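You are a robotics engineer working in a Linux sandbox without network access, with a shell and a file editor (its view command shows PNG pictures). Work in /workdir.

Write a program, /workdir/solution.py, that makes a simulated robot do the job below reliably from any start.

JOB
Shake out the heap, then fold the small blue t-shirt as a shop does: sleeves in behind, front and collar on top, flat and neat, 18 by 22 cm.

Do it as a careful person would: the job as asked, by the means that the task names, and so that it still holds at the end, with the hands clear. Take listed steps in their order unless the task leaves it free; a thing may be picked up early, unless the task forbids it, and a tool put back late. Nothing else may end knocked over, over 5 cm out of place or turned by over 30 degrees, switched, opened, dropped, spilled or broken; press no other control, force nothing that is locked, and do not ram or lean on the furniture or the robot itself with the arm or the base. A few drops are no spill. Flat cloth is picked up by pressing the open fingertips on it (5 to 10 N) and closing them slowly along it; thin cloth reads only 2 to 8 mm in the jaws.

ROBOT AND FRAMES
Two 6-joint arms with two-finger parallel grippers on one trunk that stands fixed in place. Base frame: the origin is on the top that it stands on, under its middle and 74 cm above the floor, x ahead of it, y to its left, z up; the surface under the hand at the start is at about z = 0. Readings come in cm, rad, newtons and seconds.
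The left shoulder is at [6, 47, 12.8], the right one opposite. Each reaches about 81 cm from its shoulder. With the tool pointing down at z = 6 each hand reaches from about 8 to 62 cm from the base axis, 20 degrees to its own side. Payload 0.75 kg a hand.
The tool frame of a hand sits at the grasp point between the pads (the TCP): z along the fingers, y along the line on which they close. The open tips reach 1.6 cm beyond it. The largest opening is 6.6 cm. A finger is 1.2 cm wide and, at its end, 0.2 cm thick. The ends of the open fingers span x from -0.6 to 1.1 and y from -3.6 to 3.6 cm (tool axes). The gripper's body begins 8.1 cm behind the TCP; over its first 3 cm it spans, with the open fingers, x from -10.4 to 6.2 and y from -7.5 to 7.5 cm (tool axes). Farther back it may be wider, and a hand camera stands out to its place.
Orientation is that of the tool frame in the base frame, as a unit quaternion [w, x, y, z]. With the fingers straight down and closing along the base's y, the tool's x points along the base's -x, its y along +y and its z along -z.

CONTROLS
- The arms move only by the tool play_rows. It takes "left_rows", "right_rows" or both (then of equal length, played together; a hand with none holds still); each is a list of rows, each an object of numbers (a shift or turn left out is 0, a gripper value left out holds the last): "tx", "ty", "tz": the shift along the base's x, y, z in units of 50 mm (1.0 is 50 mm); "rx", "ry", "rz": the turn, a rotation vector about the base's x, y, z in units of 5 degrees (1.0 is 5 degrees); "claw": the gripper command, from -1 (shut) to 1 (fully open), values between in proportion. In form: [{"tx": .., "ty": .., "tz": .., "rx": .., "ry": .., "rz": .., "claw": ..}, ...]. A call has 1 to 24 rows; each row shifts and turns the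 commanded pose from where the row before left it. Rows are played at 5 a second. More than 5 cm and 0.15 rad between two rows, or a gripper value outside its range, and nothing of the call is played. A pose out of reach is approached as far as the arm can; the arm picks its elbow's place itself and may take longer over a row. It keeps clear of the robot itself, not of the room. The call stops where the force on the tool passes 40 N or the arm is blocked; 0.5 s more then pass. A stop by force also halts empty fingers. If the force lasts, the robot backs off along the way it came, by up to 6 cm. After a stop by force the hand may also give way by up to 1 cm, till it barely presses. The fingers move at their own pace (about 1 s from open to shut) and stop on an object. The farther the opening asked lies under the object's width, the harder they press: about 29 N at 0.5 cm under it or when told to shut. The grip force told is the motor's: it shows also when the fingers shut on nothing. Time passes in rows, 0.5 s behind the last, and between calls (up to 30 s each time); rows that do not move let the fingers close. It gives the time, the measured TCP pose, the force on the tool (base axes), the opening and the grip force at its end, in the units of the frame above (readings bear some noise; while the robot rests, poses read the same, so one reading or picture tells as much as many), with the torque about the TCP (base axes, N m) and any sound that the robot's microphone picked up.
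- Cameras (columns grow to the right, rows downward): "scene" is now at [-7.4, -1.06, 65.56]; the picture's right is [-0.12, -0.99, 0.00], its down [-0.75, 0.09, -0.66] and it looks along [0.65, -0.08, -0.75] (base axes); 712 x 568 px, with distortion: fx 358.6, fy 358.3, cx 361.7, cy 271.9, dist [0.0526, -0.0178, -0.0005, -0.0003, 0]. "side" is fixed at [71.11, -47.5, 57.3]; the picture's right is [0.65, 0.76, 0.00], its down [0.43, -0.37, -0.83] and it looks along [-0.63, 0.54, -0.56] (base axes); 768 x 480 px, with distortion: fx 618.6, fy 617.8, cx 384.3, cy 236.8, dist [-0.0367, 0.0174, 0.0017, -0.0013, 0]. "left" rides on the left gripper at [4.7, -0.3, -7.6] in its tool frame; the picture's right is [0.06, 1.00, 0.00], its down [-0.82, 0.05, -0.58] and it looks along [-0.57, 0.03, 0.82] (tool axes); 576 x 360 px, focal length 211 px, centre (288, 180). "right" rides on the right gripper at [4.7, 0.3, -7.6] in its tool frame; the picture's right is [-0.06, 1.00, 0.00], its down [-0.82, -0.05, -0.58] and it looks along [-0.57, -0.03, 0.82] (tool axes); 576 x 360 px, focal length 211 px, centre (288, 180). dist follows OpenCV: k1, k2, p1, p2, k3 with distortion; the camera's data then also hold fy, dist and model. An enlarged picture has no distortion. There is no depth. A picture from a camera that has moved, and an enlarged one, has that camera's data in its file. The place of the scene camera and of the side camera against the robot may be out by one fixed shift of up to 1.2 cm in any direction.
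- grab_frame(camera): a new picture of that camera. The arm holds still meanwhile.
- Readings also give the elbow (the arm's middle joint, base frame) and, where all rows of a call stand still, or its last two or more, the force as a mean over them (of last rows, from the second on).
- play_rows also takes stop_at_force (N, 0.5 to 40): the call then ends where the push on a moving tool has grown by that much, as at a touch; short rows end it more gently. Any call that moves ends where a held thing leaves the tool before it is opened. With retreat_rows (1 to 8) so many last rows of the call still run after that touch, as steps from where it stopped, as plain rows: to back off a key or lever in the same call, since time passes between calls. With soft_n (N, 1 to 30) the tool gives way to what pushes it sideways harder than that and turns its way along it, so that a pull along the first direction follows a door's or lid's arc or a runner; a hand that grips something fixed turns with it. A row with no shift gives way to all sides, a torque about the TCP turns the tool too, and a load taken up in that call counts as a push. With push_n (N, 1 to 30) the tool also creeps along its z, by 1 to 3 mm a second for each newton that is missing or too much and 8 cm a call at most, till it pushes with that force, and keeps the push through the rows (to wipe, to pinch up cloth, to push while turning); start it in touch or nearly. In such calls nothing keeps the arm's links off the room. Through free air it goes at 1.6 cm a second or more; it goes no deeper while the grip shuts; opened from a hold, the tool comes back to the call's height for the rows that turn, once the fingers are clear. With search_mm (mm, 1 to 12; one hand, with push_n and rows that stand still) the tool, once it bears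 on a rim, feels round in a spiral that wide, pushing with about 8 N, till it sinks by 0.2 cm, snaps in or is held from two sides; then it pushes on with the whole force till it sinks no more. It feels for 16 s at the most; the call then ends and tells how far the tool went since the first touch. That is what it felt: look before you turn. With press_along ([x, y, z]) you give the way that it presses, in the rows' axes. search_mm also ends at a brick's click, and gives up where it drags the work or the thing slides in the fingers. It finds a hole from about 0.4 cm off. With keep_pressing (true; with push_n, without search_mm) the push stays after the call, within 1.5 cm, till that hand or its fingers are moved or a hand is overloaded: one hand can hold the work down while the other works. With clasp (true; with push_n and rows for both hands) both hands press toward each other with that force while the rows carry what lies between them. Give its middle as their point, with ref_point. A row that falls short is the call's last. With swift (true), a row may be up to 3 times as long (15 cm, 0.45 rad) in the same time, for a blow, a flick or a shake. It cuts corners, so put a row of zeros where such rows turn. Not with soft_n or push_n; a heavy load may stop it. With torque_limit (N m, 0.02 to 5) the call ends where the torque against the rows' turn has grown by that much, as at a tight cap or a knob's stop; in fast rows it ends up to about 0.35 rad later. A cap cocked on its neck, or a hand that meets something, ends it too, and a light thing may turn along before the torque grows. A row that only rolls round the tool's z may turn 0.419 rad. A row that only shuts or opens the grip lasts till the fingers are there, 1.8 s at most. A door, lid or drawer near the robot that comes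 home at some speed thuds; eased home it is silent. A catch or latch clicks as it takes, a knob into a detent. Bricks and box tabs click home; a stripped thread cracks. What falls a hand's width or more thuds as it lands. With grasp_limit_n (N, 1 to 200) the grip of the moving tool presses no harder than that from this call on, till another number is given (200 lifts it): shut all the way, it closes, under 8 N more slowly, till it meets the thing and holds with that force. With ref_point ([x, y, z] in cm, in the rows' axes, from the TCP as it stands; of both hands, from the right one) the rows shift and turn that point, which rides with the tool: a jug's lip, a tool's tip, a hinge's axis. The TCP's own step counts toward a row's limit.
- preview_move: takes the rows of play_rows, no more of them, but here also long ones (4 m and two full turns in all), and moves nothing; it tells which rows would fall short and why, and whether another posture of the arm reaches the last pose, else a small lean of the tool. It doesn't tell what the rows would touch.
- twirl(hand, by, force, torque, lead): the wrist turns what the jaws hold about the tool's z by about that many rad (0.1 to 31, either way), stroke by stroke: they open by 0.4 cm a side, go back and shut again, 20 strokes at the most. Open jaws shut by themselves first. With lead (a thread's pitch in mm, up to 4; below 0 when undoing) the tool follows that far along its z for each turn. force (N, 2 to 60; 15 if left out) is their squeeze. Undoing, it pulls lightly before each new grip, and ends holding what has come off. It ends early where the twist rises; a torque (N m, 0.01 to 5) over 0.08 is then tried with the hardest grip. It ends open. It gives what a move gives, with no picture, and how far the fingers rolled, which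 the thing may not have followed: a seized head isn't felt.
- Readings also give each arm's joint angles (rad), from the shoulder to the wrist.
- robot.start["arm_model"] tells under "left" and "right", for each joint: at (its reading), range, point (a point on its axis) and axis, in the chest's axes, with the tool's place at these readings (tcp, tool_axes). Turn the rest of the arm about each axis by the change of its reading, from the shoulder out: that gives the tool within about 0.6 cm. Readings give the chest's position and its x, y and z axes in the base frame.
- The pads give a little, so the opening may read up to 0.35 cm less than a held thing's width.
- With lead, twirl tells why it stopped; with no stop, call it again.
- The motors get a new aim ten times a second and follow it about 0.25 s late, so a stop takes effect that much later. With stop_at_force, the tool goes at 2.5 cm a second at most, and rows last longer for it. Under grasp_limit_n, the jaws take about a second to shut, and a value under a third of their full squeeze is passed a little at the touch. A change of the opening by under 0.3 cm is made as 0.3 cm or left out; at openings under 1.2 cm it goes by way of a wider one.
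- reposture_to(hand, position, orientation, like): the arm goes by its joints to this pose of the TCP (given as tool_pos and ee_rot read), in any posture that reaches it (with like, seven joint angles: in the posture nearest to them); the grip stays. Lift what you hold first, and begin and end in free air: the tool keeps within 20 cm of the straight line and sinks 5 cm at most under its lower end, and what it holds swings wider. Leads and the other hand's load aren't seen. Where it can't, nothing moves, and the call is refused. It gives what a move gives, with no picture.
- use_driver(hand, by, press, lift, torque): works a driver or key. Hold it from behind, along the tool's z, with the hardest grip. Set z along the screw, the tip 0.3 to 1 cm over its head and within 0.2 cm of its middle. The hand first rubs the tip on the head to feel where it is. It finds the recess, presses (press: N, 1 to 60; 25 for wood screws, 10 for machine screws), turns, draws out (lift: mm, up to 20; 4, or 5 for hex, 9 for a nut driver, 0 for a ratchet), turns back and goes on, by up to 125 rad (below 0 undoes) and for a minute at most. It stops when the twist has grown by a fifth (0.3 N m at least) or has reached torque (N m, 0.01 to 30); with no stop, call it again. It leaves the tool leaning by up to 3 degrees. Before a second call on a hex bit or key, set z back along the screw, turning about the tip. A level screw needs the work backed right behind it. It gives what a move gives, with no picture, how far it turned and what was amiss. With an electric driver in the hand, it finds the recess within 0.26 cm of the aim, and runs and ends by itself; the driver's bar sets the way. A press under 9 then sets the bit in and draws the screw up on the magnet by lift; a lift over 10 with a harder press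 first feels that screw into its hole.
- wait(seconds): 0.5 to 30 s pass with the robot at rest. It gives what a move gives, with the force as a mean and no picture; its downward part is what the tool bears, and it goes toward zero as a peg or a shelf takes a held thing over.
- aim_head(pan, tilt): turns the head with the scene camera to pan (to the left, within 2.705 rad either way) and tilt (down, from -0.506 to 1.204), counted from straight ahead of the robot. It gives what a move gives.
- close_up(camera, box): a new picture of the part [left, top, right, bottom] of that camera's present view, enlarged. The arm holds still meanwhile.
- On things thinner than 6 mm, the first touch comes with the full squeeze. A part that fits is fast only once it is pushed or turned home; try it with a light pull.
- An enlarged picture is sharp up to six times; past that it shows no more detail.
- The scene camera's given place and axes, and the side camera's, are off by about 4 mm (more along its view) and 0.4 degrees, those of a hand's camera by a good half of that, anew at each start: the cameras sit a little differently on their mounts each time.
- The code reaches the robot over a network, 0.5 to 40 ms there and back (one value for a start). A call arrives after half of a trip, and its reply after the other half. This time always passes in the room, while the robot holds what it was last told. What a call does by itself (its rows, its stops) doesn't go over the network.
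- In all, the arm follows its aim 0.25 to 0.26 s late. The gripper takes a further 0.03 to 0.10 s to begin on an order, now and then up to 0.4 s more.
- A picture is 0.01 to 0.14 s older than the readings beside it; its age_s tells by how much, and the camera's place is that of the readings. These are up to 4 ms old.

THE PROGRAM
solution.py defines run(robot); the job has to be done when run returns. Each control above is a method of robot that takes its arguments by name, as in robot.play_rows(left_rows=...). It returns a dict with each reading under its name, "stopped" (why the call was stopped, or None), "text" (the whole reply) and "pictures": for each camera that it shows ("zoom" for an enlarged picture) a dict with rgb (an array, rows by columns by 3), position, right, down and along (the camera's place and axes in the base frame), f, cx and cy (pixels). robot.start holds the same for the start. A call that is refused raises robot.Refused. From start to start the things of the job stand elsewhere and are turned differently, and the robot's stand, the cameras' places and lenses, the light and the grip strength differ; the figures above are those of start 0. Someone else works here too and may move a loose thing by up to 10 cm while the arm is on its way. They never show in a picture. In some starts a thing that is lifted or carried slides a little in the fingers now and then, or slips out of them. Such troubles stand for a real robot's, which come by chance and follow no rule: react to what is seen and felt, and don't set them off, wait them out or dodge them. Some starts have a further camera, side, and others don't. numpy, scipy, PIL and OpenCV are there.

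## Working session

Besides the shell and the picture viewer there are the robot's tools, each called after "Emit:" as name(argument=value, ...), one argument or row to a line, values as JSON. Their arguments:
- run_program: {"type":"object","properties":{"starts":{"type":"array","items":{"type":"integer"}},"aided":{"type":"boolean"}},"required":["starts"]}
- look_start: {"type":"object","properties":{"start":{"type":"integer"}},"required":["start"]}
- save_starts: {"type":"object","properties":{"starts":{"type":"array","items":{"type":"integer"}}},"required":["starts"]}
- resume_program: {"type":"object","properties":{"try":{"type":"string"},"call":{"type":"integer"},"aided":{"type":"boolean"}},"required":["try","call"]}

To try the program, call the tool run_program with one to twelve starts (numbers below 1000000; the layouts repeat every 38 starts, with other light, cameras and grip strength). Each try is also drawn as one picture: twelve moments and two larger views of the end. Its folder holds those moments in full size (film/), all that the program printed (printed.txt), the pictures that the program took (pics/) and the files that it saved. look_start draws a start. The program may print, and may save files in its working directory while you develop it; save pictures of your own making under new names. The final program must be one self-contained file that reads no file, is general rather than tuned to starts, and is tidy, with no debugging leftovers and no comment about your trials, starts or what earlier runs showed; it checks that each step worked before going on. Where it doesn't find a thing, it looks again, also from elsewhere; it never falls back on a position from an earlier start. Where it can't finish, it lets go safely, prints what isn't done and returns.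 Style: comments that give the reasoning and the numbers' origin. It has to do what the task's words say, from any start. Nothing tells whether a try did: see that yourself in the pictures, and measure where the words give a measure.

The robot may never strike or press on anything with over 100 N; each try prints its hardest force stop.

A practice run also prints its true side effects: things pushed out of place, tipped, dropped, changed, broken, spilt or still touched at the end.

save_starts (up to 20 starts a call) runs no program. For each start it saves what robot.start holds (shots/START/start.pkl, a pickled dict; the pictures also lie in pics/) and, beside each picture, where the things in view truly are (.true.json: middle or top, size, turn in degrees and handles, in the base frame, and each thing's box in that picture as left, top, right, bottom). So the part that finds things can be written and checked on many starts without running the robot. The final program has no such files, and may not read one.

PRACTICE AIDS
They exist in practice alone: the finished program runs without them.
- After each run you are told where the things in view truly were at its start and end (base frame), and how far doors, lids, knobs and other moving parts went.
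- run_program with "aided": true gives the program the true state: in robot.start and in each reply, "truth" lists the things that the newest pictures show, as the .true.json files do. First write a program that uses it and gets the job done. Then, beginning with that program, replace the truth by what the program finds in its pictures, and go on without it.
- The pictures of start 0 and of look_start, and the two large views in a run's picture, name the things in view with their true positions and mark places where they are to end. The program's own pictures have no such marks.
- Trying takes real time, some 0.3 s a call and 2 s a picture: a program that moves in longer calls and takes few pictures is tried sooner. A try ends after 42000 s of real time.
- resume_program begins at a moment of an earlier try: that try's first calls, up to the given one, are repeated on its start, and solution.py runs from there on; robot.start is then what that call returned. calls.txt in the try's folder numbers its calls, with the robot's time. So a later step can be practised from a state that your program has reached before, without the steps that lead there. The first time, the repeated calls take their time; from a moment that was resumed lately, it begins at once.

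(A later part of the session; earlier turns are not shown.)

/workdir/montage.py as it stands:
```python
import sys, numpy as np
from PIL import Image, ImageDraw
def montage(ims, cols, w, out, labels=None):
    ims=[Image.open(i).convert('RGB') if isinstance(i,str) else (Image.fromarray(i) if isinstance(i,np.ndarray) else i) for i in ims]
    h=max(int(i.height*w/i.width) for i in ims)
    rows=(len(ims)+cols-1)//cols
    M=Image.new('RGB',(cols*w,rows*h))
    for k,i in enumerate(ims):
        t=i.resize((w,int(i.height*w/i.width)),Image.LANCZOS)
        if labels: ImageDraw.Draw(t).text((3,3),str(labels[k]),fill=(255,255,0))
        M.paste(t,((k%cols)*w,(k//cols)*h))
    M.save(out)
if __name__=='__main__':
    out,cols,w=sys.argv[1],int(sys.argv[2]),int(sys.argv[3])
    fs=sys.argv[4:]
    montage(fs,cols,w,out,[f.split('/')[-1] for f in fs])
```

View /workdir/v/a.png

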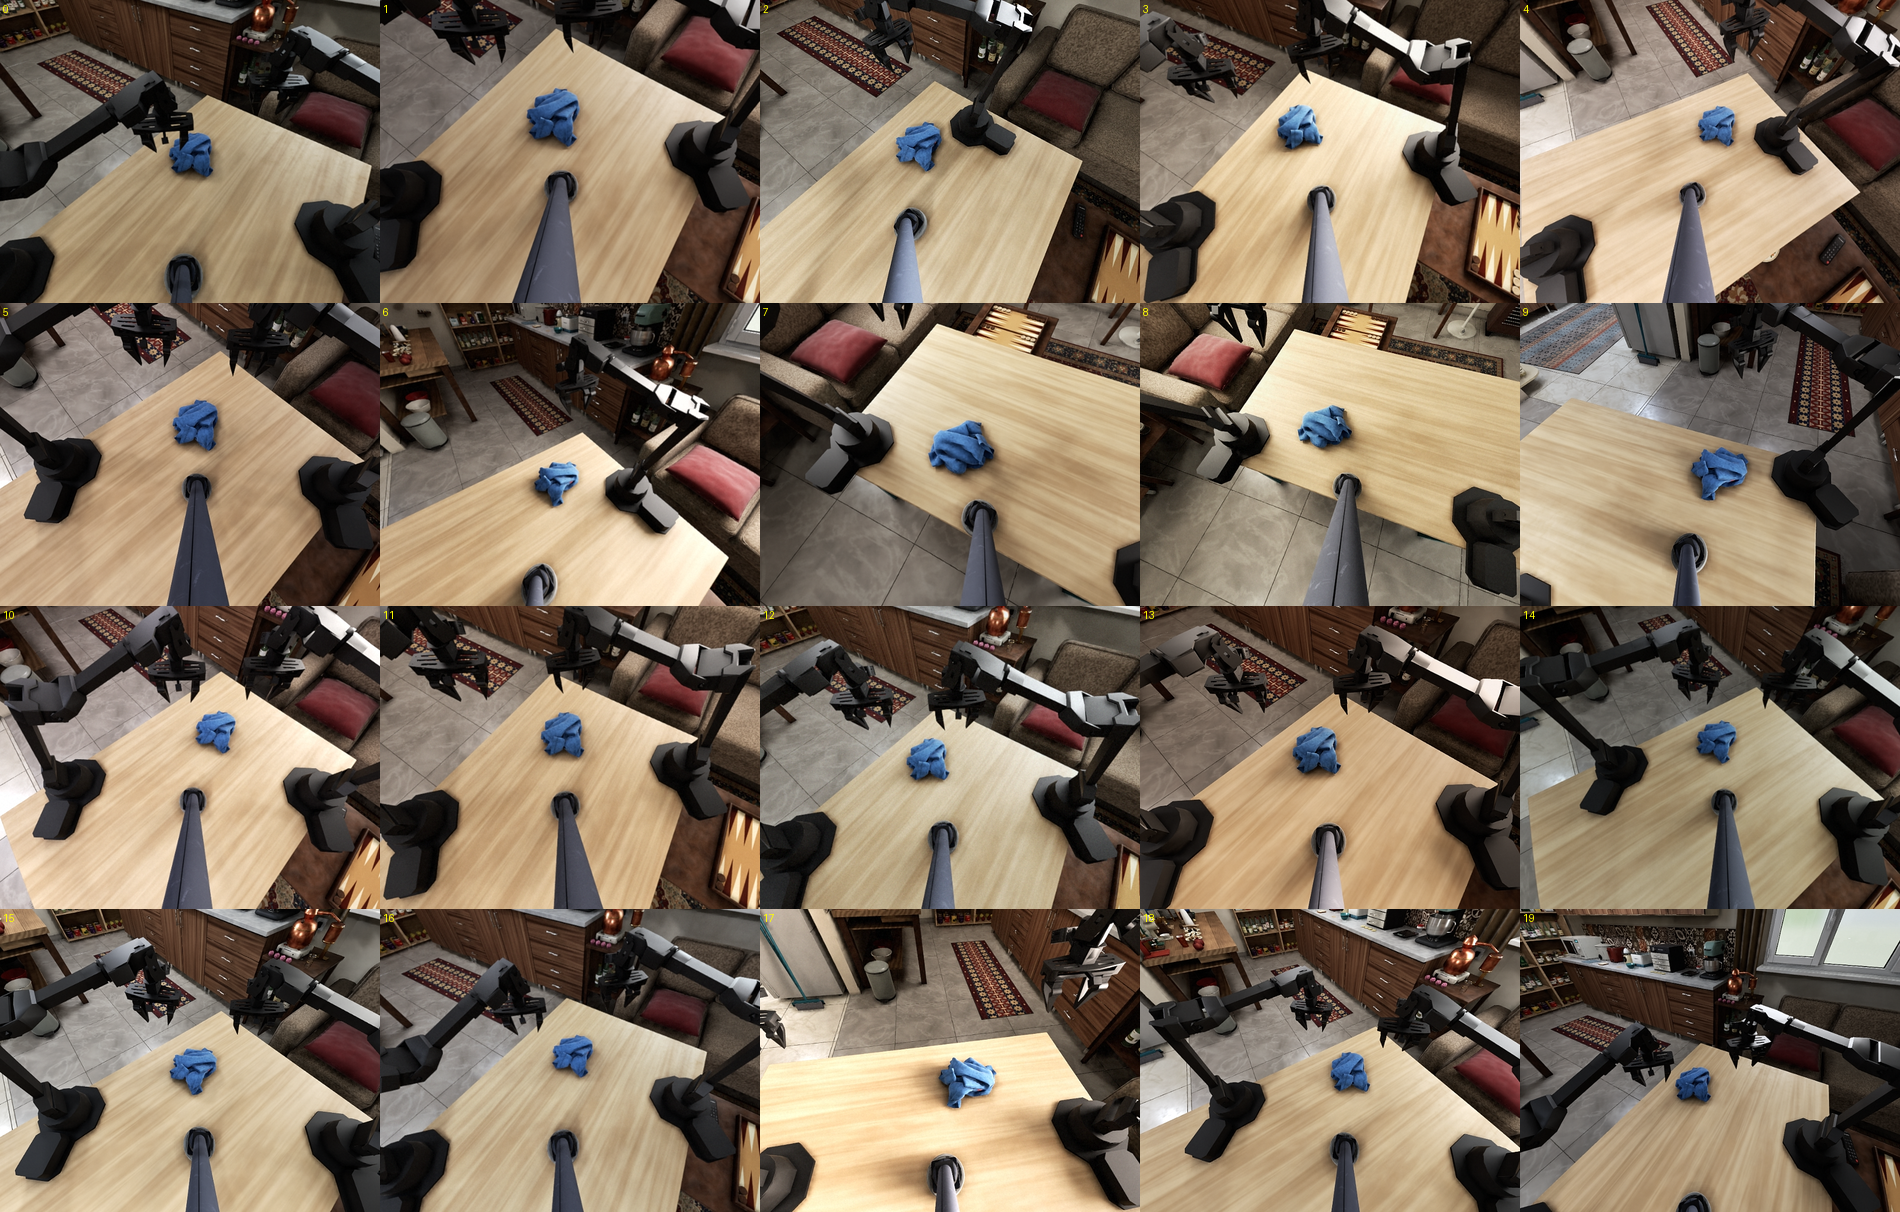

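View /workdir/v/b.png

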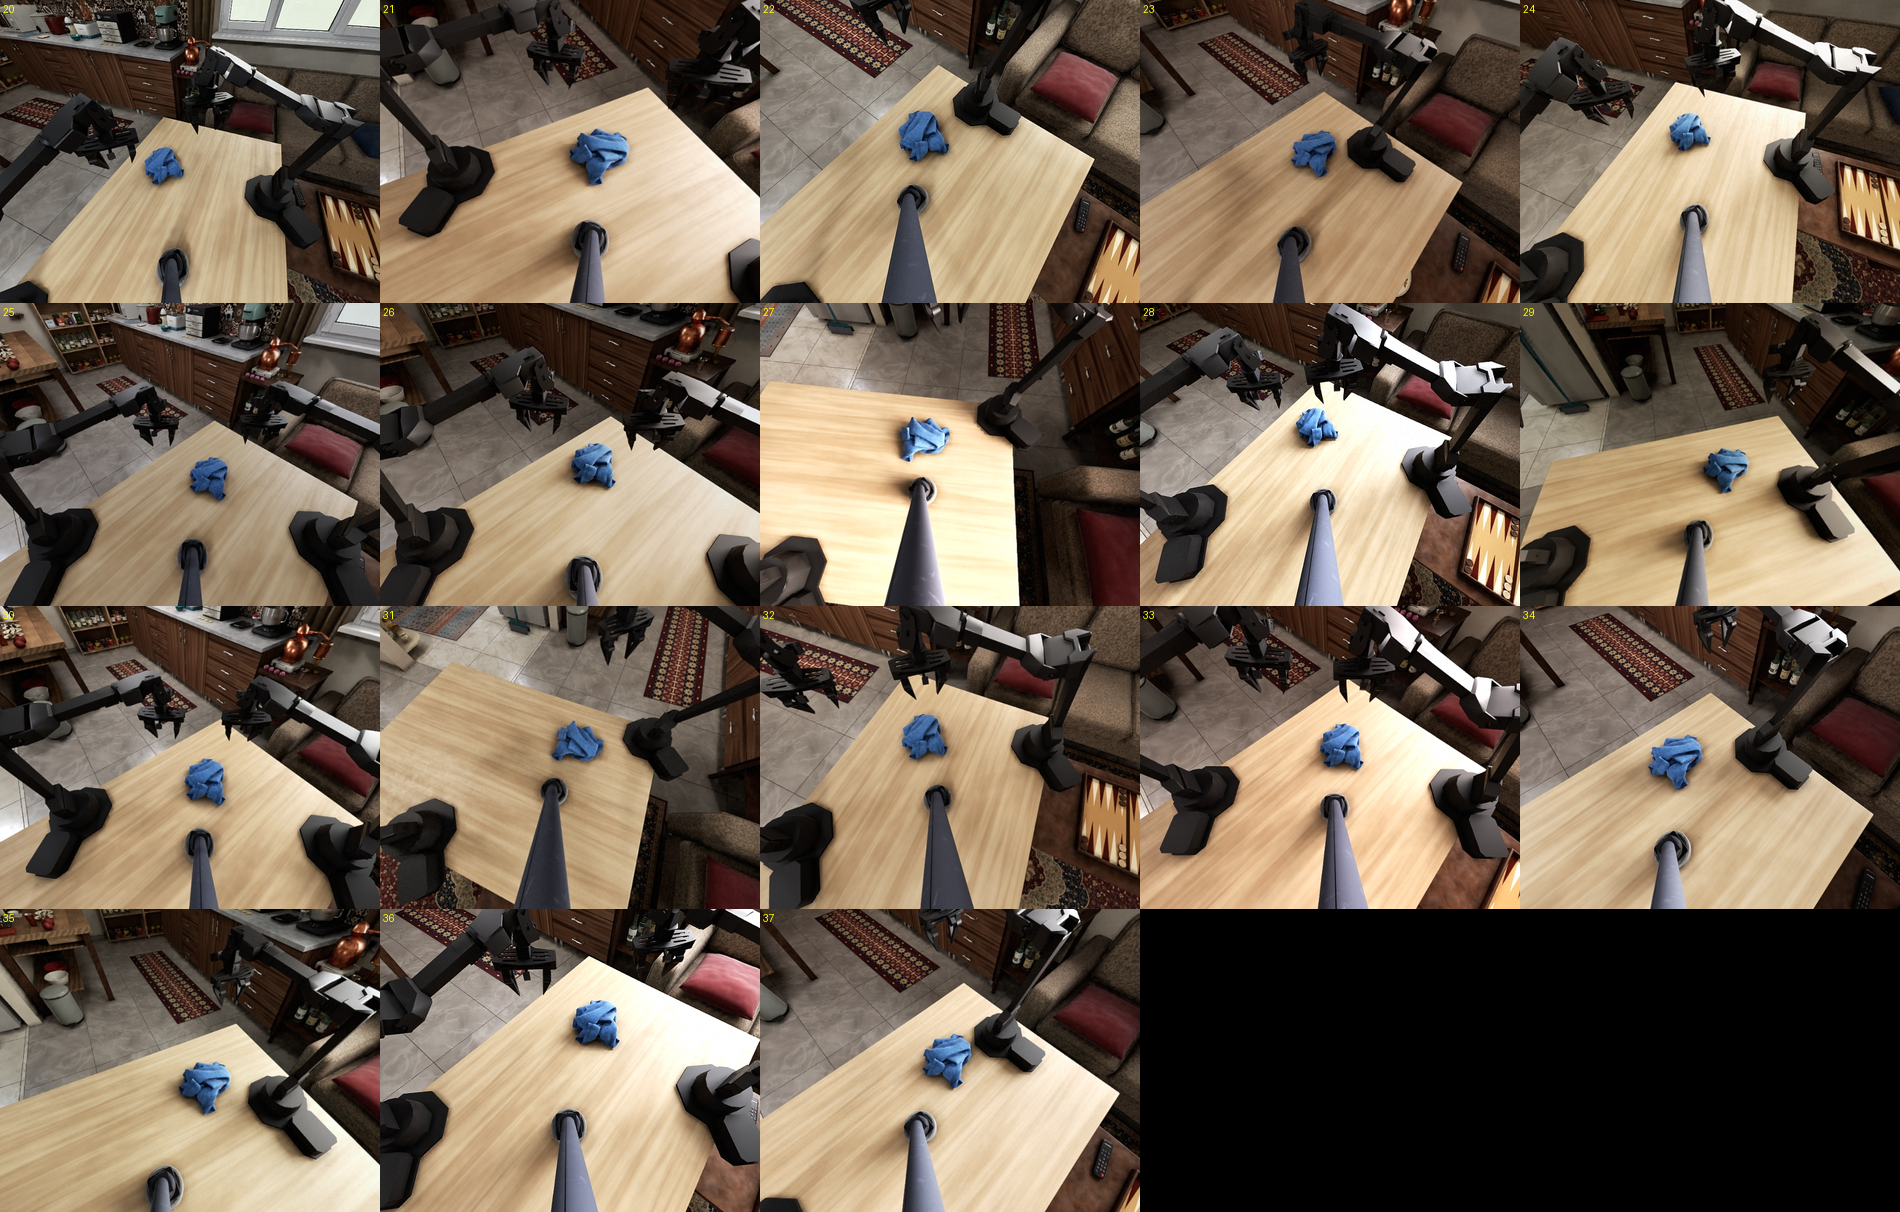

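```bash
cd /workdir; cat > geo.py <<'E'
import numpy as np, cv2
def project(cam,P):
    P=np.asarray(P,float)-np.asarray(cam['position'],float)
    x=P@np.asarray(cam['right'],float);y=P@np.asarray(cam['down'],float);z=P@np.asarray(cam['along'],float)
    zz=np.maximum(z,1e-3)
    x=x/zz;y=y/zz
    if cam.get('dist') is not None:
        k1,k2,p1,p2,k3=cam['dist']; r2=np.minimum(x*x+y*y,3.0); s=1+k1*r2+k2*r2*r2+k3*r2**3
        x,y=x*s+2*p1*x*y+p2*(r2+2*x*x),y*s+p1*(r2+2*y*y)+2*p2*x*y
    u=cam['f']*x+cam['cx'];v=cam.get('fy',cam['f'])*y+cam['cy']
    u=np.where(z>1e-3,u,-1e4)
    return np.stack([u,v],-1)
def topview(cam,x0=-30,x1=80,y0=-70,y1=70,res=0.25,z=0):
    xs=np.arange(x1,x0,-res);ys=np.arange(y1,y0,-res)
    X,Y=np.meshgrid(xs,ys,indexing='ij')
    uv=project(cam,np.stack([X,Y,X*0+z],-1)).astype(np.float32)
    return cv2.remap(np.ascontiguousarray(cam['rgb']),uv[...,0],uv[...,1],cv2.INTER_LINEAR)
E
python3 -c "
from montage import *
from geo import *
import pickle,json
ims=[]
for i in range(38):
    d=pickle.load(open(f'shots/{i}/start.pkl','rb'))
    T=topview(d['pictures']['scene'])
    for x in range(-20,80,20): cv2.line(T,(0,int((80-x)*4)),(560,int((80-x)*4)),(0,255,0) if x else (255,0,0),1)
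    for y in range(-60,70,20): cv2.line(T,(int((70-y)*4),0),(int((70-y)*4),440),(0,255,0) if y else (255,0,0),1)
    ims.append(T)
    t=json.load(open(f'shots/{i}/pics/000_scene.true.json'))['things'][0]
    c=np.array(t['centre']);n=np.array(t['neck'])-c;a=np.arctan2(n[1],n[0]);R=np.array([[np.cos(a),np.sin(a)],[-np.sin(a),np.cos(a)]])
    print(i,round(np.degrees(a)),np.round((np.array(t['own_corners'])-c)[:,:2]@R.T,1).tolist(),round(np.hypot(*n[:2]),1))
montage(ims,7,280,'v/a.png',range(38))
"
```

```text
0 -151 [[-6.5, 0.4], [-2.0, -7.5], [1.5, -9.6], [-5.9, 7.2]] 10.2
1 -157 [[-6.5, 0.5], [-2.0, -7.5], [1.6, -9.5], [-5.9, 7.2]] 10.2
2 152 [[-6.6, 0.5], [-2.0, -7.5], [1.5, -9.6], [-6.0, 7.1]] 10.2
3 -139 [[-6.5, 0.5], [-1.9, -7.5], [1.6, -9.5], [-5.9, 7.2]] 10.3
4 -177 [[-6.5, 0.4], [-2.0, -7.5], [1.5, -9.6], [-6.0, 7.2]] 10.2
5 -145 [[-6.5, 0.6], [-2.0, -7.4], [1.5, -9.6], [-5.9, 7.3]] 10.2
6 149 [[-6.6, 0.6], [-2.0, -7.4], [1.5, -9.5], [-5.9, 7.3]] 10.2
7 1 [[-6.5, 0.4], [-1.9, -7.5], [1.6, -9.5], [-6.0, 7.2]] 10.2
8 -11 [[-6.5, 0.5], [-1.9, -7.5], [1.5, -9.6], [-6.0, 7.2]] 10.2
9 133 [[-6.5, 0.4], [-1.9, -7.5], [1.5, -9.6], [-6.0, 7.1]] 10.2
10 -158 [[-6.5, 0.5], [-2.0, -7.5], [1.6, -9.5], [-5.9, 7.2]] 10.3
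11 -152 [[-6.5, 0.5], [-2.1, -7.5], [1.5, -9.5], [-6.0, 7.3]] 10.2
12 -144 [[-6.5, 0.6], [-2.0, -7.5], [1.5, -9.5], [-6.0, 7.2]] 10.2
13 -139 [[-6.6, 0.5], [-2.0, -7.5], [1.5, -9.5], [-5.9, 7.2]] 10.2
14 -149 [[-6.5, 0.5], [-2.0, -7.5], [1.5, -9.6], [-6.0, 7.1]] 10.2
15 -168 [[-6.5, 0.5], [-2.0, -7.6], [1.5, -9.6], [-6.0, 7.2]] 10.2
16 -170 [[-6.5, 0.5], [-2.0, -7.5], [1.5, -9.5], [-5.9, 7.2]] 10.2
17 145 [[-6.6, 0.5], [-2.0, -7.6], [1.5, -9.6], [-6.0, 7.2]] 10.2
18 -123 [[-6.6, 0.5], [-2.0, -7.5], [1.5, -9.5], [-6.0, 7.2]] 10.2
19 -157 [[-6.5, 0.4], [-1.9, -7.5], [1.7, -9.6], [-5.9, 7.1]] 10.2
20 -138 [[-6.6, 0.6], [-2.1, -7.4], [1.4, -9.5], [-5.9, 7.3]] 10.2
21 -171 [[-6.6, 0.5], [-2.0, -7.6], [1.5, -9.6], [-5.9, 7.1]] 10.1
22 -170 [[-6.5, 0.5], [-1.9, -7.5], [1.6, -9.5], [-5.9, 7.2]] 10.3
23 154 [[-6.4, 0.4], [-1.9, -7.5], [1.6, -9.6], [-5.9, 7.1]] 10.2
24 -141 [[-6.5, 0.4], [-2.0, -7.5], [1.5, -9.6], [-5.9, 7.1]] 10.2
25 -154 [[-6.5, 0.5], [-1.9, -7.5], [1.5, -9.6], [-6.0, 7.2]] 10.2
26 -139 [[-6.6, 0.5], [-2.0, -7.4], [1.5, -9.5], [-5.9, 7.2]] 10.2
27 108 [[-6.6, 0.5], [-2.0, -7.5], [1.6, -9.5], [-6.0, 7.3]] 10.2
28 -123 [[-6.6, 0.3], [-1.9, -7.6], [1.6, -9.6], [-6.0, 7.1]] 10.2
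29 162 [[-6.6, 0.5], [-2.0, -7.5], [1.5, -9.5], [-6.0, 7.2]] 10.1
30 -140 [[-6.6, 0.4], [-2.0, -7.6], [1.5, -9.6], [-6.0, 7.1]] 10.2
31 103 [[-6.5, 0.5], [-2.0, -7.4], [1.5, -9.5], [-5.9, 7.2]] 10.3
32 -146 [[-6.4, 0.5], [-2.0, -7.5], [1.6, -9.6], [-5.9, 7.2]] 10.3
33 -139 [[-6.5, 0.5], [-2.0, -7.4], [1.6, -9.6], [-6.0, 7.2]] 10.2
34 152 [[-6.6, 0.4], [-2.0, -7.5], [1.6, -9.6], [-6.0, 7.1]] 10.1
35 158 [[-6.5, 0.4], [-1.9, -7.6], [1.6, -9.6], [-6.0, 7.2]] 10.2
36 -149 [[-6.5, 0.5], [-1.9, -7.5], [1.6, -9.6], [-5.9, 7.2]] 10.3
37 156 [[-6.5, 0.5], [-2.0, -7.4], [1.5, -9.5], [-5.9, 7.2]] 10.2
```

View /workdir/v/a.png

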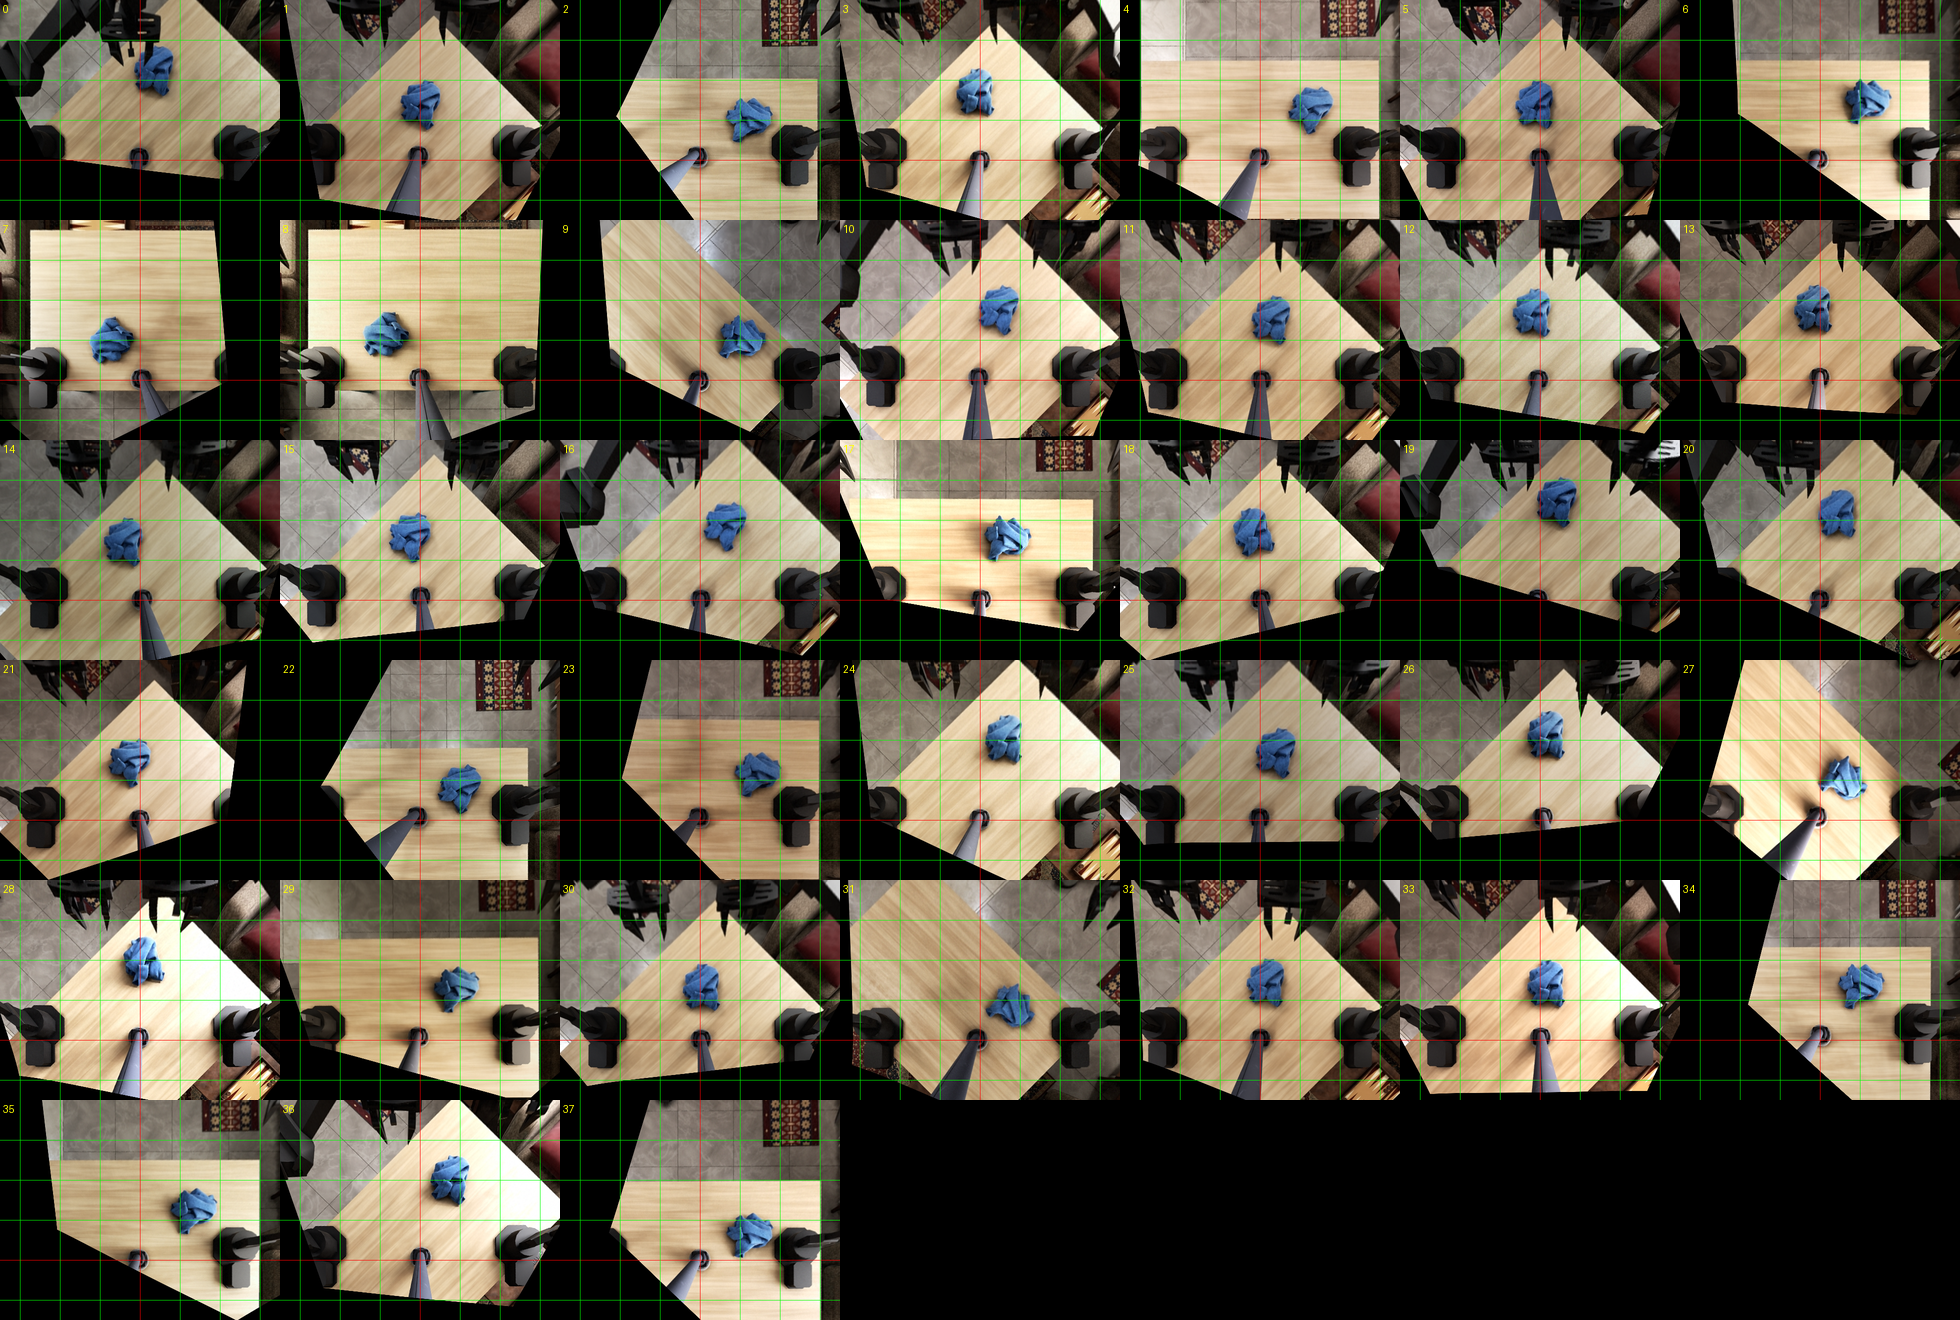

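```bash
cd /workdir; cat > solution.py <<'E'
import numpy as np, time, json
from scipy.spatial.transform import Rotation as Rot
def R_of(q): return Rot.from_quat([q[1],q[2],q[3],q[0]])
DOWN=Rot.from_matrix(np.diag([-1.,1,-1]))
def run(robot):
    s=robot.start
    print(s.get('truth'))
    print([m for m in dir(robot) if not m.startswith('_')])
    st={'r':s}
    def show(r,tag):
        print(tag,'t',r['t'],r['stopped'],[ (r[h+'_tool_pos'],r[h+'_contact_force'],r[h+'_gripper_width']) for h in ('left','right')],list(r.get('pictures',{})), round(time.time()-t0,1))
        if 'truth' in r: print('   ',r['truth'])
        st['r']=r
    t0=time.time()
    cmd={h:np.array(s[h+'_tool_pos']) for h in ('left','right')}
    def go(h,p,claw=None,step=4,**k):
        d=np.array(p)-cmd[h]; n=max(1,int(np.ceil(np.linalg.norm(d)/step)))
        rows=[dict(tx=d[0]/n/5,ty=d[1]/n/5,tz=d[2]/n/5) for _ in range(n)]
        if claw is not None: rows[0]['claw']=claw
        r=robot.play_rows(**{h+'_rows':rows},**k); cmd[h]=np.array(p,float); show(r,f'go {h} {p}'); return r
    T=s['truth']; T=T['things'] if isinstance(T,dict) else T
    c=np.array(T[0]['centre']); b=T[0].get('box')
    r=robot.close_up(camera='scene',box=[290,280,460,420]); show(r,'cu'); print(r['text'])
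    print({k:(v if k!='rgb' else v.shape) for k,v in r['pictures']['zoom'].items()})
    r=go('left',[c[0],c[1],15]); print(r['text'])
    r=robot.grab_frame(camera='left');show(r,'gf')
    go('left',[c[0],c[1],3],step=2)
    r=robot.play_rows(left_rows=[dict(claw=-1)]);show(r,'close')
    go('left',[c[0],c[1],20])
    go('left',[35,5,45])
    r=robot.aim_head(pan=0,tilt=0.8);show(r,'head')
    r=robot.grab_frame(camera='scene');show(r,'gf')
    r=robot.grab_frame(camera='side');show(r,'gf')
    go('left',[35,5,55])
    r=robot.wait(seconds=2);show(r,'wait')
    r=robot.grab_frame(camera='scene');show(r,'gf')
    r=robot.grab_frame(camera='side');show(r,'gf')
E
```

```text
(no output)
```

Emit:
run_program(
  starts=[7],
  aided=true,
)

```text
start 7: the program crashed; ended at 0 s after 1 calls; force stops 0; side effects: none; picture: runs/004_start7/film.png
truly, at the start (base frame, cm): small blue t-shirt middle [18.8, 14.6, 2.8], its own corners (two of the hem, then the upper outer ends) [[12.3, 14.9, 0.2], [17.0, 7.1, 0.2], [20.6, 5.1, 0.1], [12.7, 21.7, 0.1]], the middle of its top edge [29.0, 14.8, 0.2], 20% lying open
truly, at the end (base frame, cm): small blue t-shirt middle [18.8, 14.6, 2.8], its own corners (two of the hem, then the upper outer ends) [[12.3, 14.9, 0.2], [17.0, 7.1, 0.2], [20.6, 5.1, 0.1], [12.7, 21.7, 0.1]], the middle of its top edge [29.0, 14.8, 0.2], 20% lying open
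[{'name': 'small blue t-shirt', 'centre': [18.8, 14.6, 2.8], 'corners': [[19.8, 3.4, 1.1], [31.3, 12.4, 0.8], [17.1, 24.4, 3.8], [8.2, 20.2, 1.3]], 'top_z': 7.3, 'own_corners': [[12.3, 14.9, 0.2], [17.0, 7.1, 0.2], [20.6, 5.1, 0.1], [12.7, 21.7, 0.1]], 'lies_open': 0.2, 'neck': [29.0, 14.8, 0.2]}]
['Refused', 'start']
Traceback (most recent call last):
  File "solution.py", line 23, in run
    r=robot.close_up(camera='scene',box=[290,280,460,420]); show(r,'cu'); print(r['text'])
                                                            ~~~~^^^^^^^^
  File "solution.py", line 11, in show
    print(tag,'t',r['t'],r['stopped'],[ (r[h+'_tool_pos'],r[h+'_contact_force'],r[h+'_gripper_width']) for h in ('left','right')],list(r.get('pictures',{})), round(time.time()-t0,1))
                  ~^^^^^
KeyError: 't'
```

```bash
cd /workdir; python3 - <<'E'
s=open('solution.py').read()
s=s.replace("""        print(tag,'t',r['t'],r['stopped'],[ (r[h+'_tool_pos'],r[h+'_contact_force'],r[h+'_gripper_width']) for h in ('left','right')]""","""        print(tag,'t',r.get('t'),r['stopped'],[ (r.get(h+'_tool_pos'),r.get(h+'_contact_force'),r.get(h+'_gripper_width')) for h in ('left','right')]""")
open('solution.py','w').write(s)
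E
```

```text
(no output)
```

Emit:
run_program(
  starts=[7],
  aided=true,
)

```text
start 7: the program ran to its end; ended at 15 s after 14 calls; force stops 0; side effects: child tee is still touched; picture: runs/005_start7/film.png
truly, at the start (base frame, cm): small blue t-shirt middle [18.8, 14.6, 2.8], its own corners (two of the hem, then the upper outer ends) [[12.3, 14.9, 0.2], [17.0, 7.1, 0.2], [20.6, 5.1, 0.1], [12.7, 21.7, 0.1]], the middle of its top edge [29.0, 14.8, 0.2], 20% lying open
truly, at the end (base frame, cm): small blue t-shirt middle [27.7, 9.1, 22.3], its own corners (two of the hem, then the upper outer ends) [[23.0, 5.3, 15.8], [26.4, 6.4, 23.9], [32.5, 2.2, 20.7], [22.6, 10.7, 0.2]], the middle of its top edge [39.1, 7.5, 17.0], 13% lying open
, 23.9], [32.5, 2.2, 20.7], [22.6, 10.8, 0.2]], 'lies_open': 0.13, 'neck': [39.0, 7.4, 16.9]}]
gf t None None [(None, None, None), (None, None, None)] ['scene'] 182.0
    [{'name': 'small blue t-shirt', 'centre': [27.7, 9.1, 22.3], 'corners': [[32.7, 0.9, 21.7], [39.2, 6.9, 17.8], [27.9, 15.7, 27.9], [18.0, 7.6, 7.7]], 'top_z': 35.4, 'own_corners': [[23.0, 5.3, 15.8], [26.4, 6.4, 23.9], [32.5, 2.2, 20.7], [22.6, 10.7, 0.2]], 'lies_open': 0.13, 'neck': [39.0, 7.3, 16.9]}]
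gf t None None [(None, None, None), (None, None, None)] ['side'] 184.0
    [{'name': 'small blue t-shirt', 'centre': [27.7, 9.1, 22.3], 'corners': [[32.7, 0.9, 21.7], [39.2, 6.9, 17.8], [27.9, 15.7, 27.9], [17.9, 7.6, 7.7]], 'top_z': 35.4, 'own_corners': [[23.0, 5.3, 15.8], [26.4, 6.4, 23.9], [32.5, 2.2, 20.7], [22.6, 10.7, 0.2]], 'lies_open': 0.13, 'neck': [39.0, 7.3, 17.0]}]
go left [35, 5, 55] t 12.0 None [([27.82, 9.18, 33.88], [-3.4, 5.7, -4.7], 0.99), ([39.61, -47.01, 20.48], [0.6, -0.1, -0.3], 6.6)] [] 197.8
    [{'name': 'small blue t-shirt', 'centre': [27.7, 9.1, 22.3], 'corners': [[32.7, 1.0, 21.7], [39.3, 6.9, 17.8], [27.9, 15.7, 27.9], [17.9, 7.8, 7.7]], 'top_z': 35.4, 'own_corners': [[23.0, 5.3, 15.7], [26.4, 6.4, 23.9], [32.5, 2.2, 20.7], [22.6, 10.7, 0.2]], 'lies_open': 0.13, 'neck': [39.2, 7.5, 17.0]}]
wait t 14.5 None [([27.83, 9.18, 33.88], [-2.9, 4.2, -3.8], 0.99), ([39.61, -47.01, 20.48], [0.0, 0.4, 0.8], 6.6)] [] 246.1
    [{'name': 'small blue t-shirt', 'centre': [27.7, 9.1, 22.3], 'corners': [[32.7, 1.0, 21.7], [39.3, 6.9, 17.8], [27.9, 15.7, 27.9], [17.9, 7.7, 7.8]], 'top_z': 35.4, 'own_corners': [[23.0, 5.3, 15.8], [26.4, 6.4, 23.9], [32.5, 2.2, 20.7], [22.6, 10.7, 0.2]], 'lies_open': 0.13, 'neck': [39.1, 7.5, 17.0]}]
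gf t None None [(None, None, None), (None, None, None)] ['scene'] 248.1
    [{'name': 'small blue t-shirt', 'centre': [27.7, 9.1, 22.3], 'corners': [[32.7, 1.0, 21.7], [39.3, 6.9, 17.8], [27.9, 15.7, 27.9], [17.9, 7.7, 7.8]], 'top_z': 35.4, 'own_corners': [[23.0, 5.3, 15.8], [26.4, 6.4, 23.9], [32.5, 2.2, 20.7], [22.6, 10.7, 0.2]], 'lies_open': 0.13, 'neck': [39.1, 7.5, 17.0]}]
gf t None None [(None, None, None), (None, None, None)] ['side'] 250.3
    [{'name': 'small blue t-shirt', 'centre': [27.7, 9.1, 22.3], 'corners': [[32.7, 1.0, 21.7], [39.3, 6.9, 17.8], [27.9, 15.7, 27.9], [17.9, 7.7, 7.8]], 'top_z': 35.4, 'own_corners': [[23.0, 5.3, 15.8], [26.4, 6.4, 23.9], [32.5, 2.2, 20.7], [22.6, 10.7, 0.2]], 'lies_open': 0.13, 'neck': [39.1, 7.5, 17.0]}]
```

```bash
cd /workdir; ls -R runs | tail -50
```

```text
000_scene.json
000_scene.png
000_side.json
000_side.png
001_zoom.json
001_zoom.png

runs/005_start7:
calls.txt
film
film.png
pics
printed.txt
solution.py

runs/005_start7/film:
00_0s.png
01_0s.png
02_7s.png
03_7s.png
04_7s.png
05_11s.png
06_11s.png
07_15s.png
08_15s.png
09_15s.png
10_15s.png
11_15s.png

runs/005_start7/pics:
000_left.json
000_left.png
000_right.json
000_right.png
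000_scene.json
000_scene.png
000_side.json
000_side.png
001_zoom.json
001_zoom.png
003_left.json
003_left.png
010_scene.json
010_scene.png
011_side.json
011_side.png
014_scene.json
014_scene.png
015_side.json
015_side.png
```

```bash
cd /workdir; grep -v "^    \[{" runs/005_start7/printed.txt | cut -c1-330; cat runs/005_start7/calls.txt | cut -c1-250
```

```text
[{'name': 'small blue t-shirt', 'centre': [18.8, 14.6, 2.8], 'corners': [[19.8, 3.4, 1.1], [31.3, 12.4, 0.8], [17.1, 24.4, 3.8], [8.2, 20.2, 1.3]], 'top_z': 7.3, 'own_corners': [[12.3, 14.9, 0.2], [17.0, 7.1, 0.2], [20.6, 5.1, 0.1], [12.7, 21.7, 0.1]], 'lies_open': 0.2, 'neck': [29.0, 14.8, 0.2]}]
['Refused', 'start']
cu t None None [(None, None, None), (None, None, None)] ['zoom'] 1.5
4.10 times; it has an f, cx and cy of its own
{'position': array([-9.96,  3.05, 63.51]), 'right': array([ 0.4514, -0.8923,  0.    ]), 'down': array([-0.8023, -0.4058, -0.4377]), 'along': array([ 0.3906,  0.1976, -0.8991]), 'f': 1542.0, 'cx': 301.6, 'cy': -33.4, 'age_s': 0.02, 'rgb': (571, 712, 3)}
go left [np.float64(18.8), np.float64(14.6), 15] t 2.4 None [([18.66, 15.29, 15.0], [-0.8, 3.3, 0.0], 6.6), ([39.6, -47.03, 20.51], [1.2, 0.2, 0.2], 6.6)] [] 6.1
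t: 2.4
left_tool_pos: [18.66, 15.29, 15.0]
left_ee_rot: [-0.001, 0.0, 1.0, 0.009]
left_contact_force: [-0.8, 3.3, 0.0]
left_ft_torque: [0.15, -0.02, 0.0]
left_gripper_width: 6.6
left_gripper_force: 0.0
left_joint angles: [1.194, -0.014, 0.0, 1.852, -0.005, 1.321, 1.194]
left_elbow: [8.0, 41.89, 42.92]
right_tool_pos: [39.6, -47.03, 20.51]
right_ee_rot: [-0.004, -0.002, 1.0, -0.001]
right_contact_force: [1.2, 0.2, 0.2]
right_ft_torque: [-0.01, 0.12, -0.01]
right_gripper_width: 6.6
right_gripper_force: 0.0
right_joint angles: [0.0, -0.068, 0.0, 1.728, -0.002, 1.489, -0.003]
right_elbow: [9.91, -47.01, 43.11]
left joints allow a turn about the tool's z of: [4.189, -1.745]
chest position: [0.0, -0.01, 12.78]
chest axes: [[1.0, 0.0, 0.0], [0.0, 1.0, 0.0], [0.0, 0.0, 1.0]]
head pan, tilt: [0.468, 1.117]
gf t None None [(None, None, None), (None, None, None)] ['left'] 6.9
go left [np.float64(18.8), np.float64(14.6), 3] t 4.2 None [([18.84, 14.61, 3.62], [0.4, -0.6, 5.2], 6.57), ([39.6, -47.02, 20.5], [1.5, -0.3, 1.0], 6.6)] [] 22.7
close t 6.8 None [([18.85, 14.63, 3.49], [-0.1, 0.7, 6.5], 1.02), ([39.6, -47.02, 20.49], [0.5, -0.1, 0.6], 6.6)] [] 98.5
go left [np.float64(18.8), np.float64(14.6), 20] t 8.3 None [([18.6, 14.69, 18.76], [-0.2, -0.6, -2.7], 0.99), ([39.6, -47.02, 20.49], [0.2, -0.4, 0.4], 6.6)] [] 131.3
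go left [35, 5, 45] t 9.9 None [([27.8, 9.19, 33.83], [-3.4, 5.5, -6.1], 0.99), ([39.6, -47.02, 20.48], [0.3, 0.1, 0.3], 6.6)] [] 157.8
head t 11.2 None [([27.81, 9.18, 33.87], [-2.5, 4.5, -5.9], 0.99), ([39.61, -47.01, 20.48], [0.1, -0.7, 0.4], 6.6)] [] 180.1
gf t None None [(None, None, None), (None, None, None)] ['scene'] 182.0
gf t None None [(None, None, None), (None, None, None)] ['side'] 184.0
go left [35, 5, 55] t 12.0 None [([27.82, 9.18, 33.88], [-3.4, 5.7, -4.7], 0.99), ([39.61, -47.01, 20.48], [0.6, -0.1, -0.3], 6.6)] [] 197.8
wait t 14.5 None [([27.83, 9.18, 33.88], [-2.9, 4.2, -3.8], 0.99), ([39.61, -47.01, 20.48], [0.0, 0.4, 0.8], 6.6)] [] 246.1
gf t None None [(None, None, None), (None, None, None)] ['scene'] 248.1
gf t None None [(None, None, None), (None, None, None)] ['side'] 250.3
1 0.1 s close_up
2 2.4 s play_rows
3 2.4 s grab_frame
4 4.2 s play_rows
5 6.8 s play_rows
6 8.3 s play_rows
7 9.9 s play_rows
8 11.2 s aim_head
9 11.2 s grab_frame
10 11.3 s grab_frame
11 12.0 s play_rows
12 14.5 s wait
13 14.6 s grab_frame
14 14.6 s grab_frame
```

View /workdir/runs/005_start7/film.png

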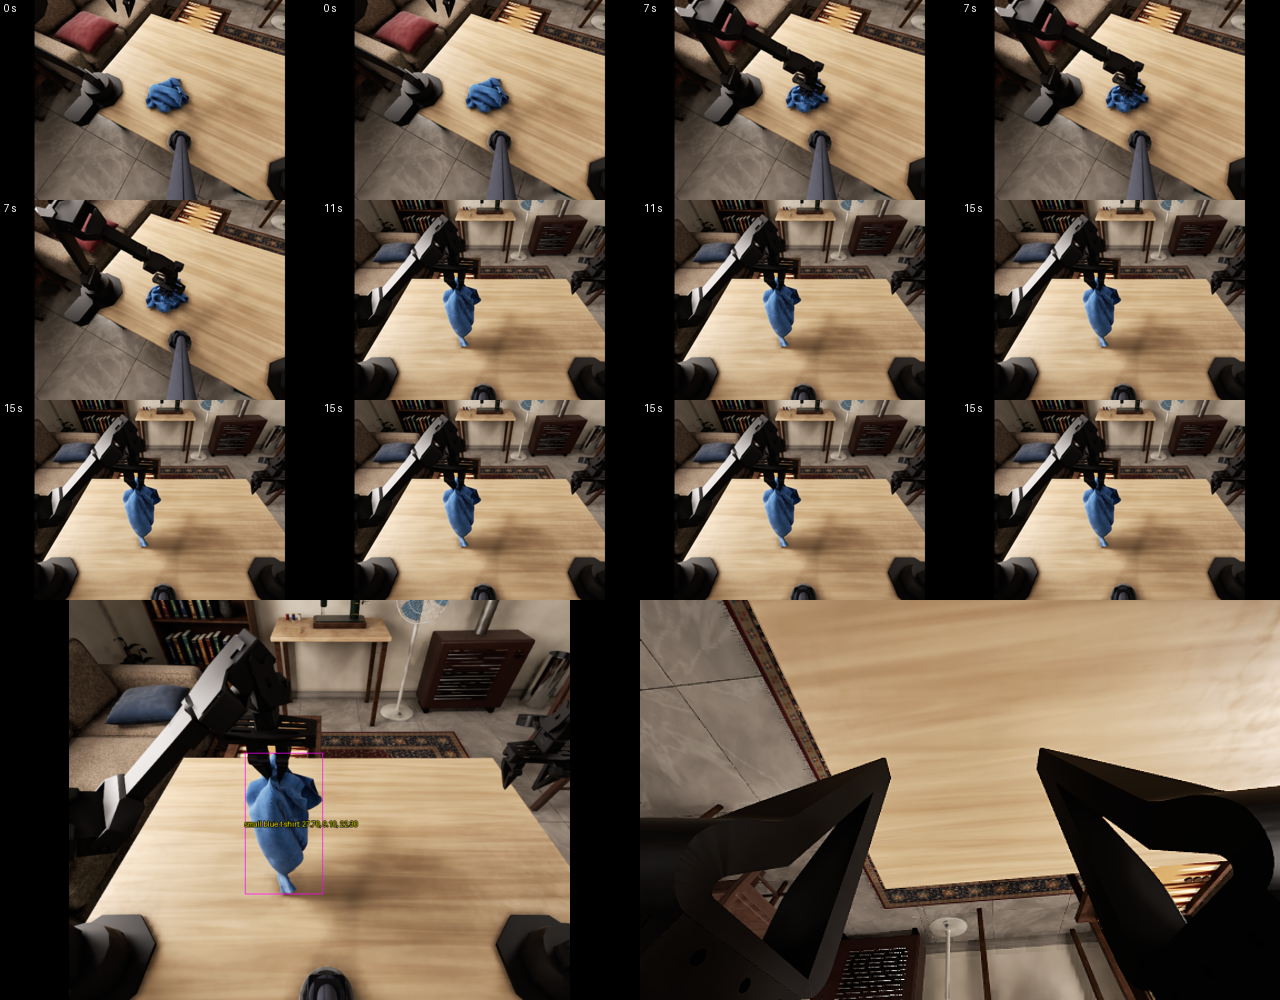

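View /workdir/runs/005_start7/pics/001_zoom.png

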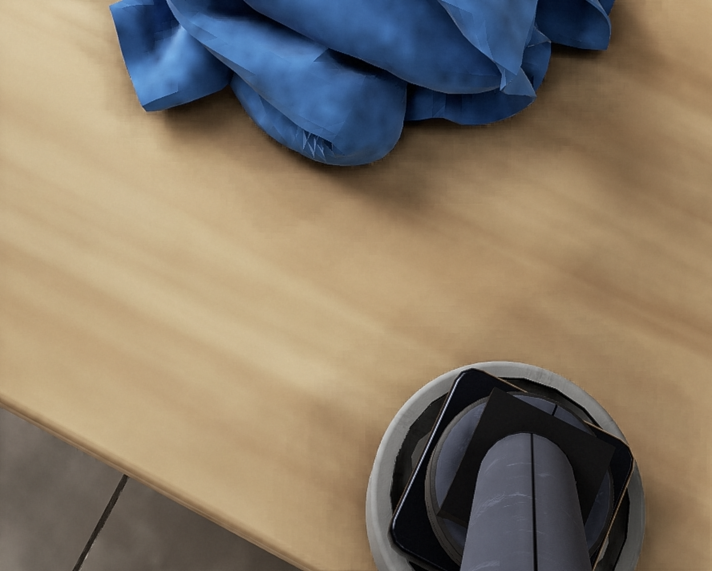

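```bash
cd /workdir; python3 -c "
import mujoco; print(mujoco.__version__)
from montage import *
from geo import *
import pickle,json
ims=[]
for i,c in [(7,'scene'),(1,'side'),(5,'side'),(11,'side'),(3,'side'),(21,'side'),(33,'side'),(10,'side')]:
    d=pickle.load(open(f'shots/{i}/start.pkl','rb'))
    t=json.load(open(f'shots/{i}/pics/000_scene.true.json'))['things'][0]
    cam=d['pictures'][c]
    uv=project(cam,t['centre']); r=110 if c=='side' else 60
    im=cv2.getRectSubPix(np.ascontiguousarray(cam['rgb']),(2*r,2*r),tuple(map(float,uv)))
    im=cv2.resize(im,(480,480),interpolation=cv2.INTER_CUBIC)
    for k,p in enumerate(t['own_corners']+[t['neck']]):
        q=(project(cam,p)-uv+r)*480/(2*r)
        cv2.circle(im,tuple(int(x) for x in q),4,(255,255,0),1); cv2.putText(im,'HHSSN'[k]+str(k),tuple(int(x)+5 for x in q),0,0.5,(255,0,0),1)
    ims.append(im)
montage(ims,4,480,'v/a.png')
"; lscpu | grep -E "Model name|Flags" | cut -c1-900
```

```text
3.10.0bash: lscpu: command not found
```

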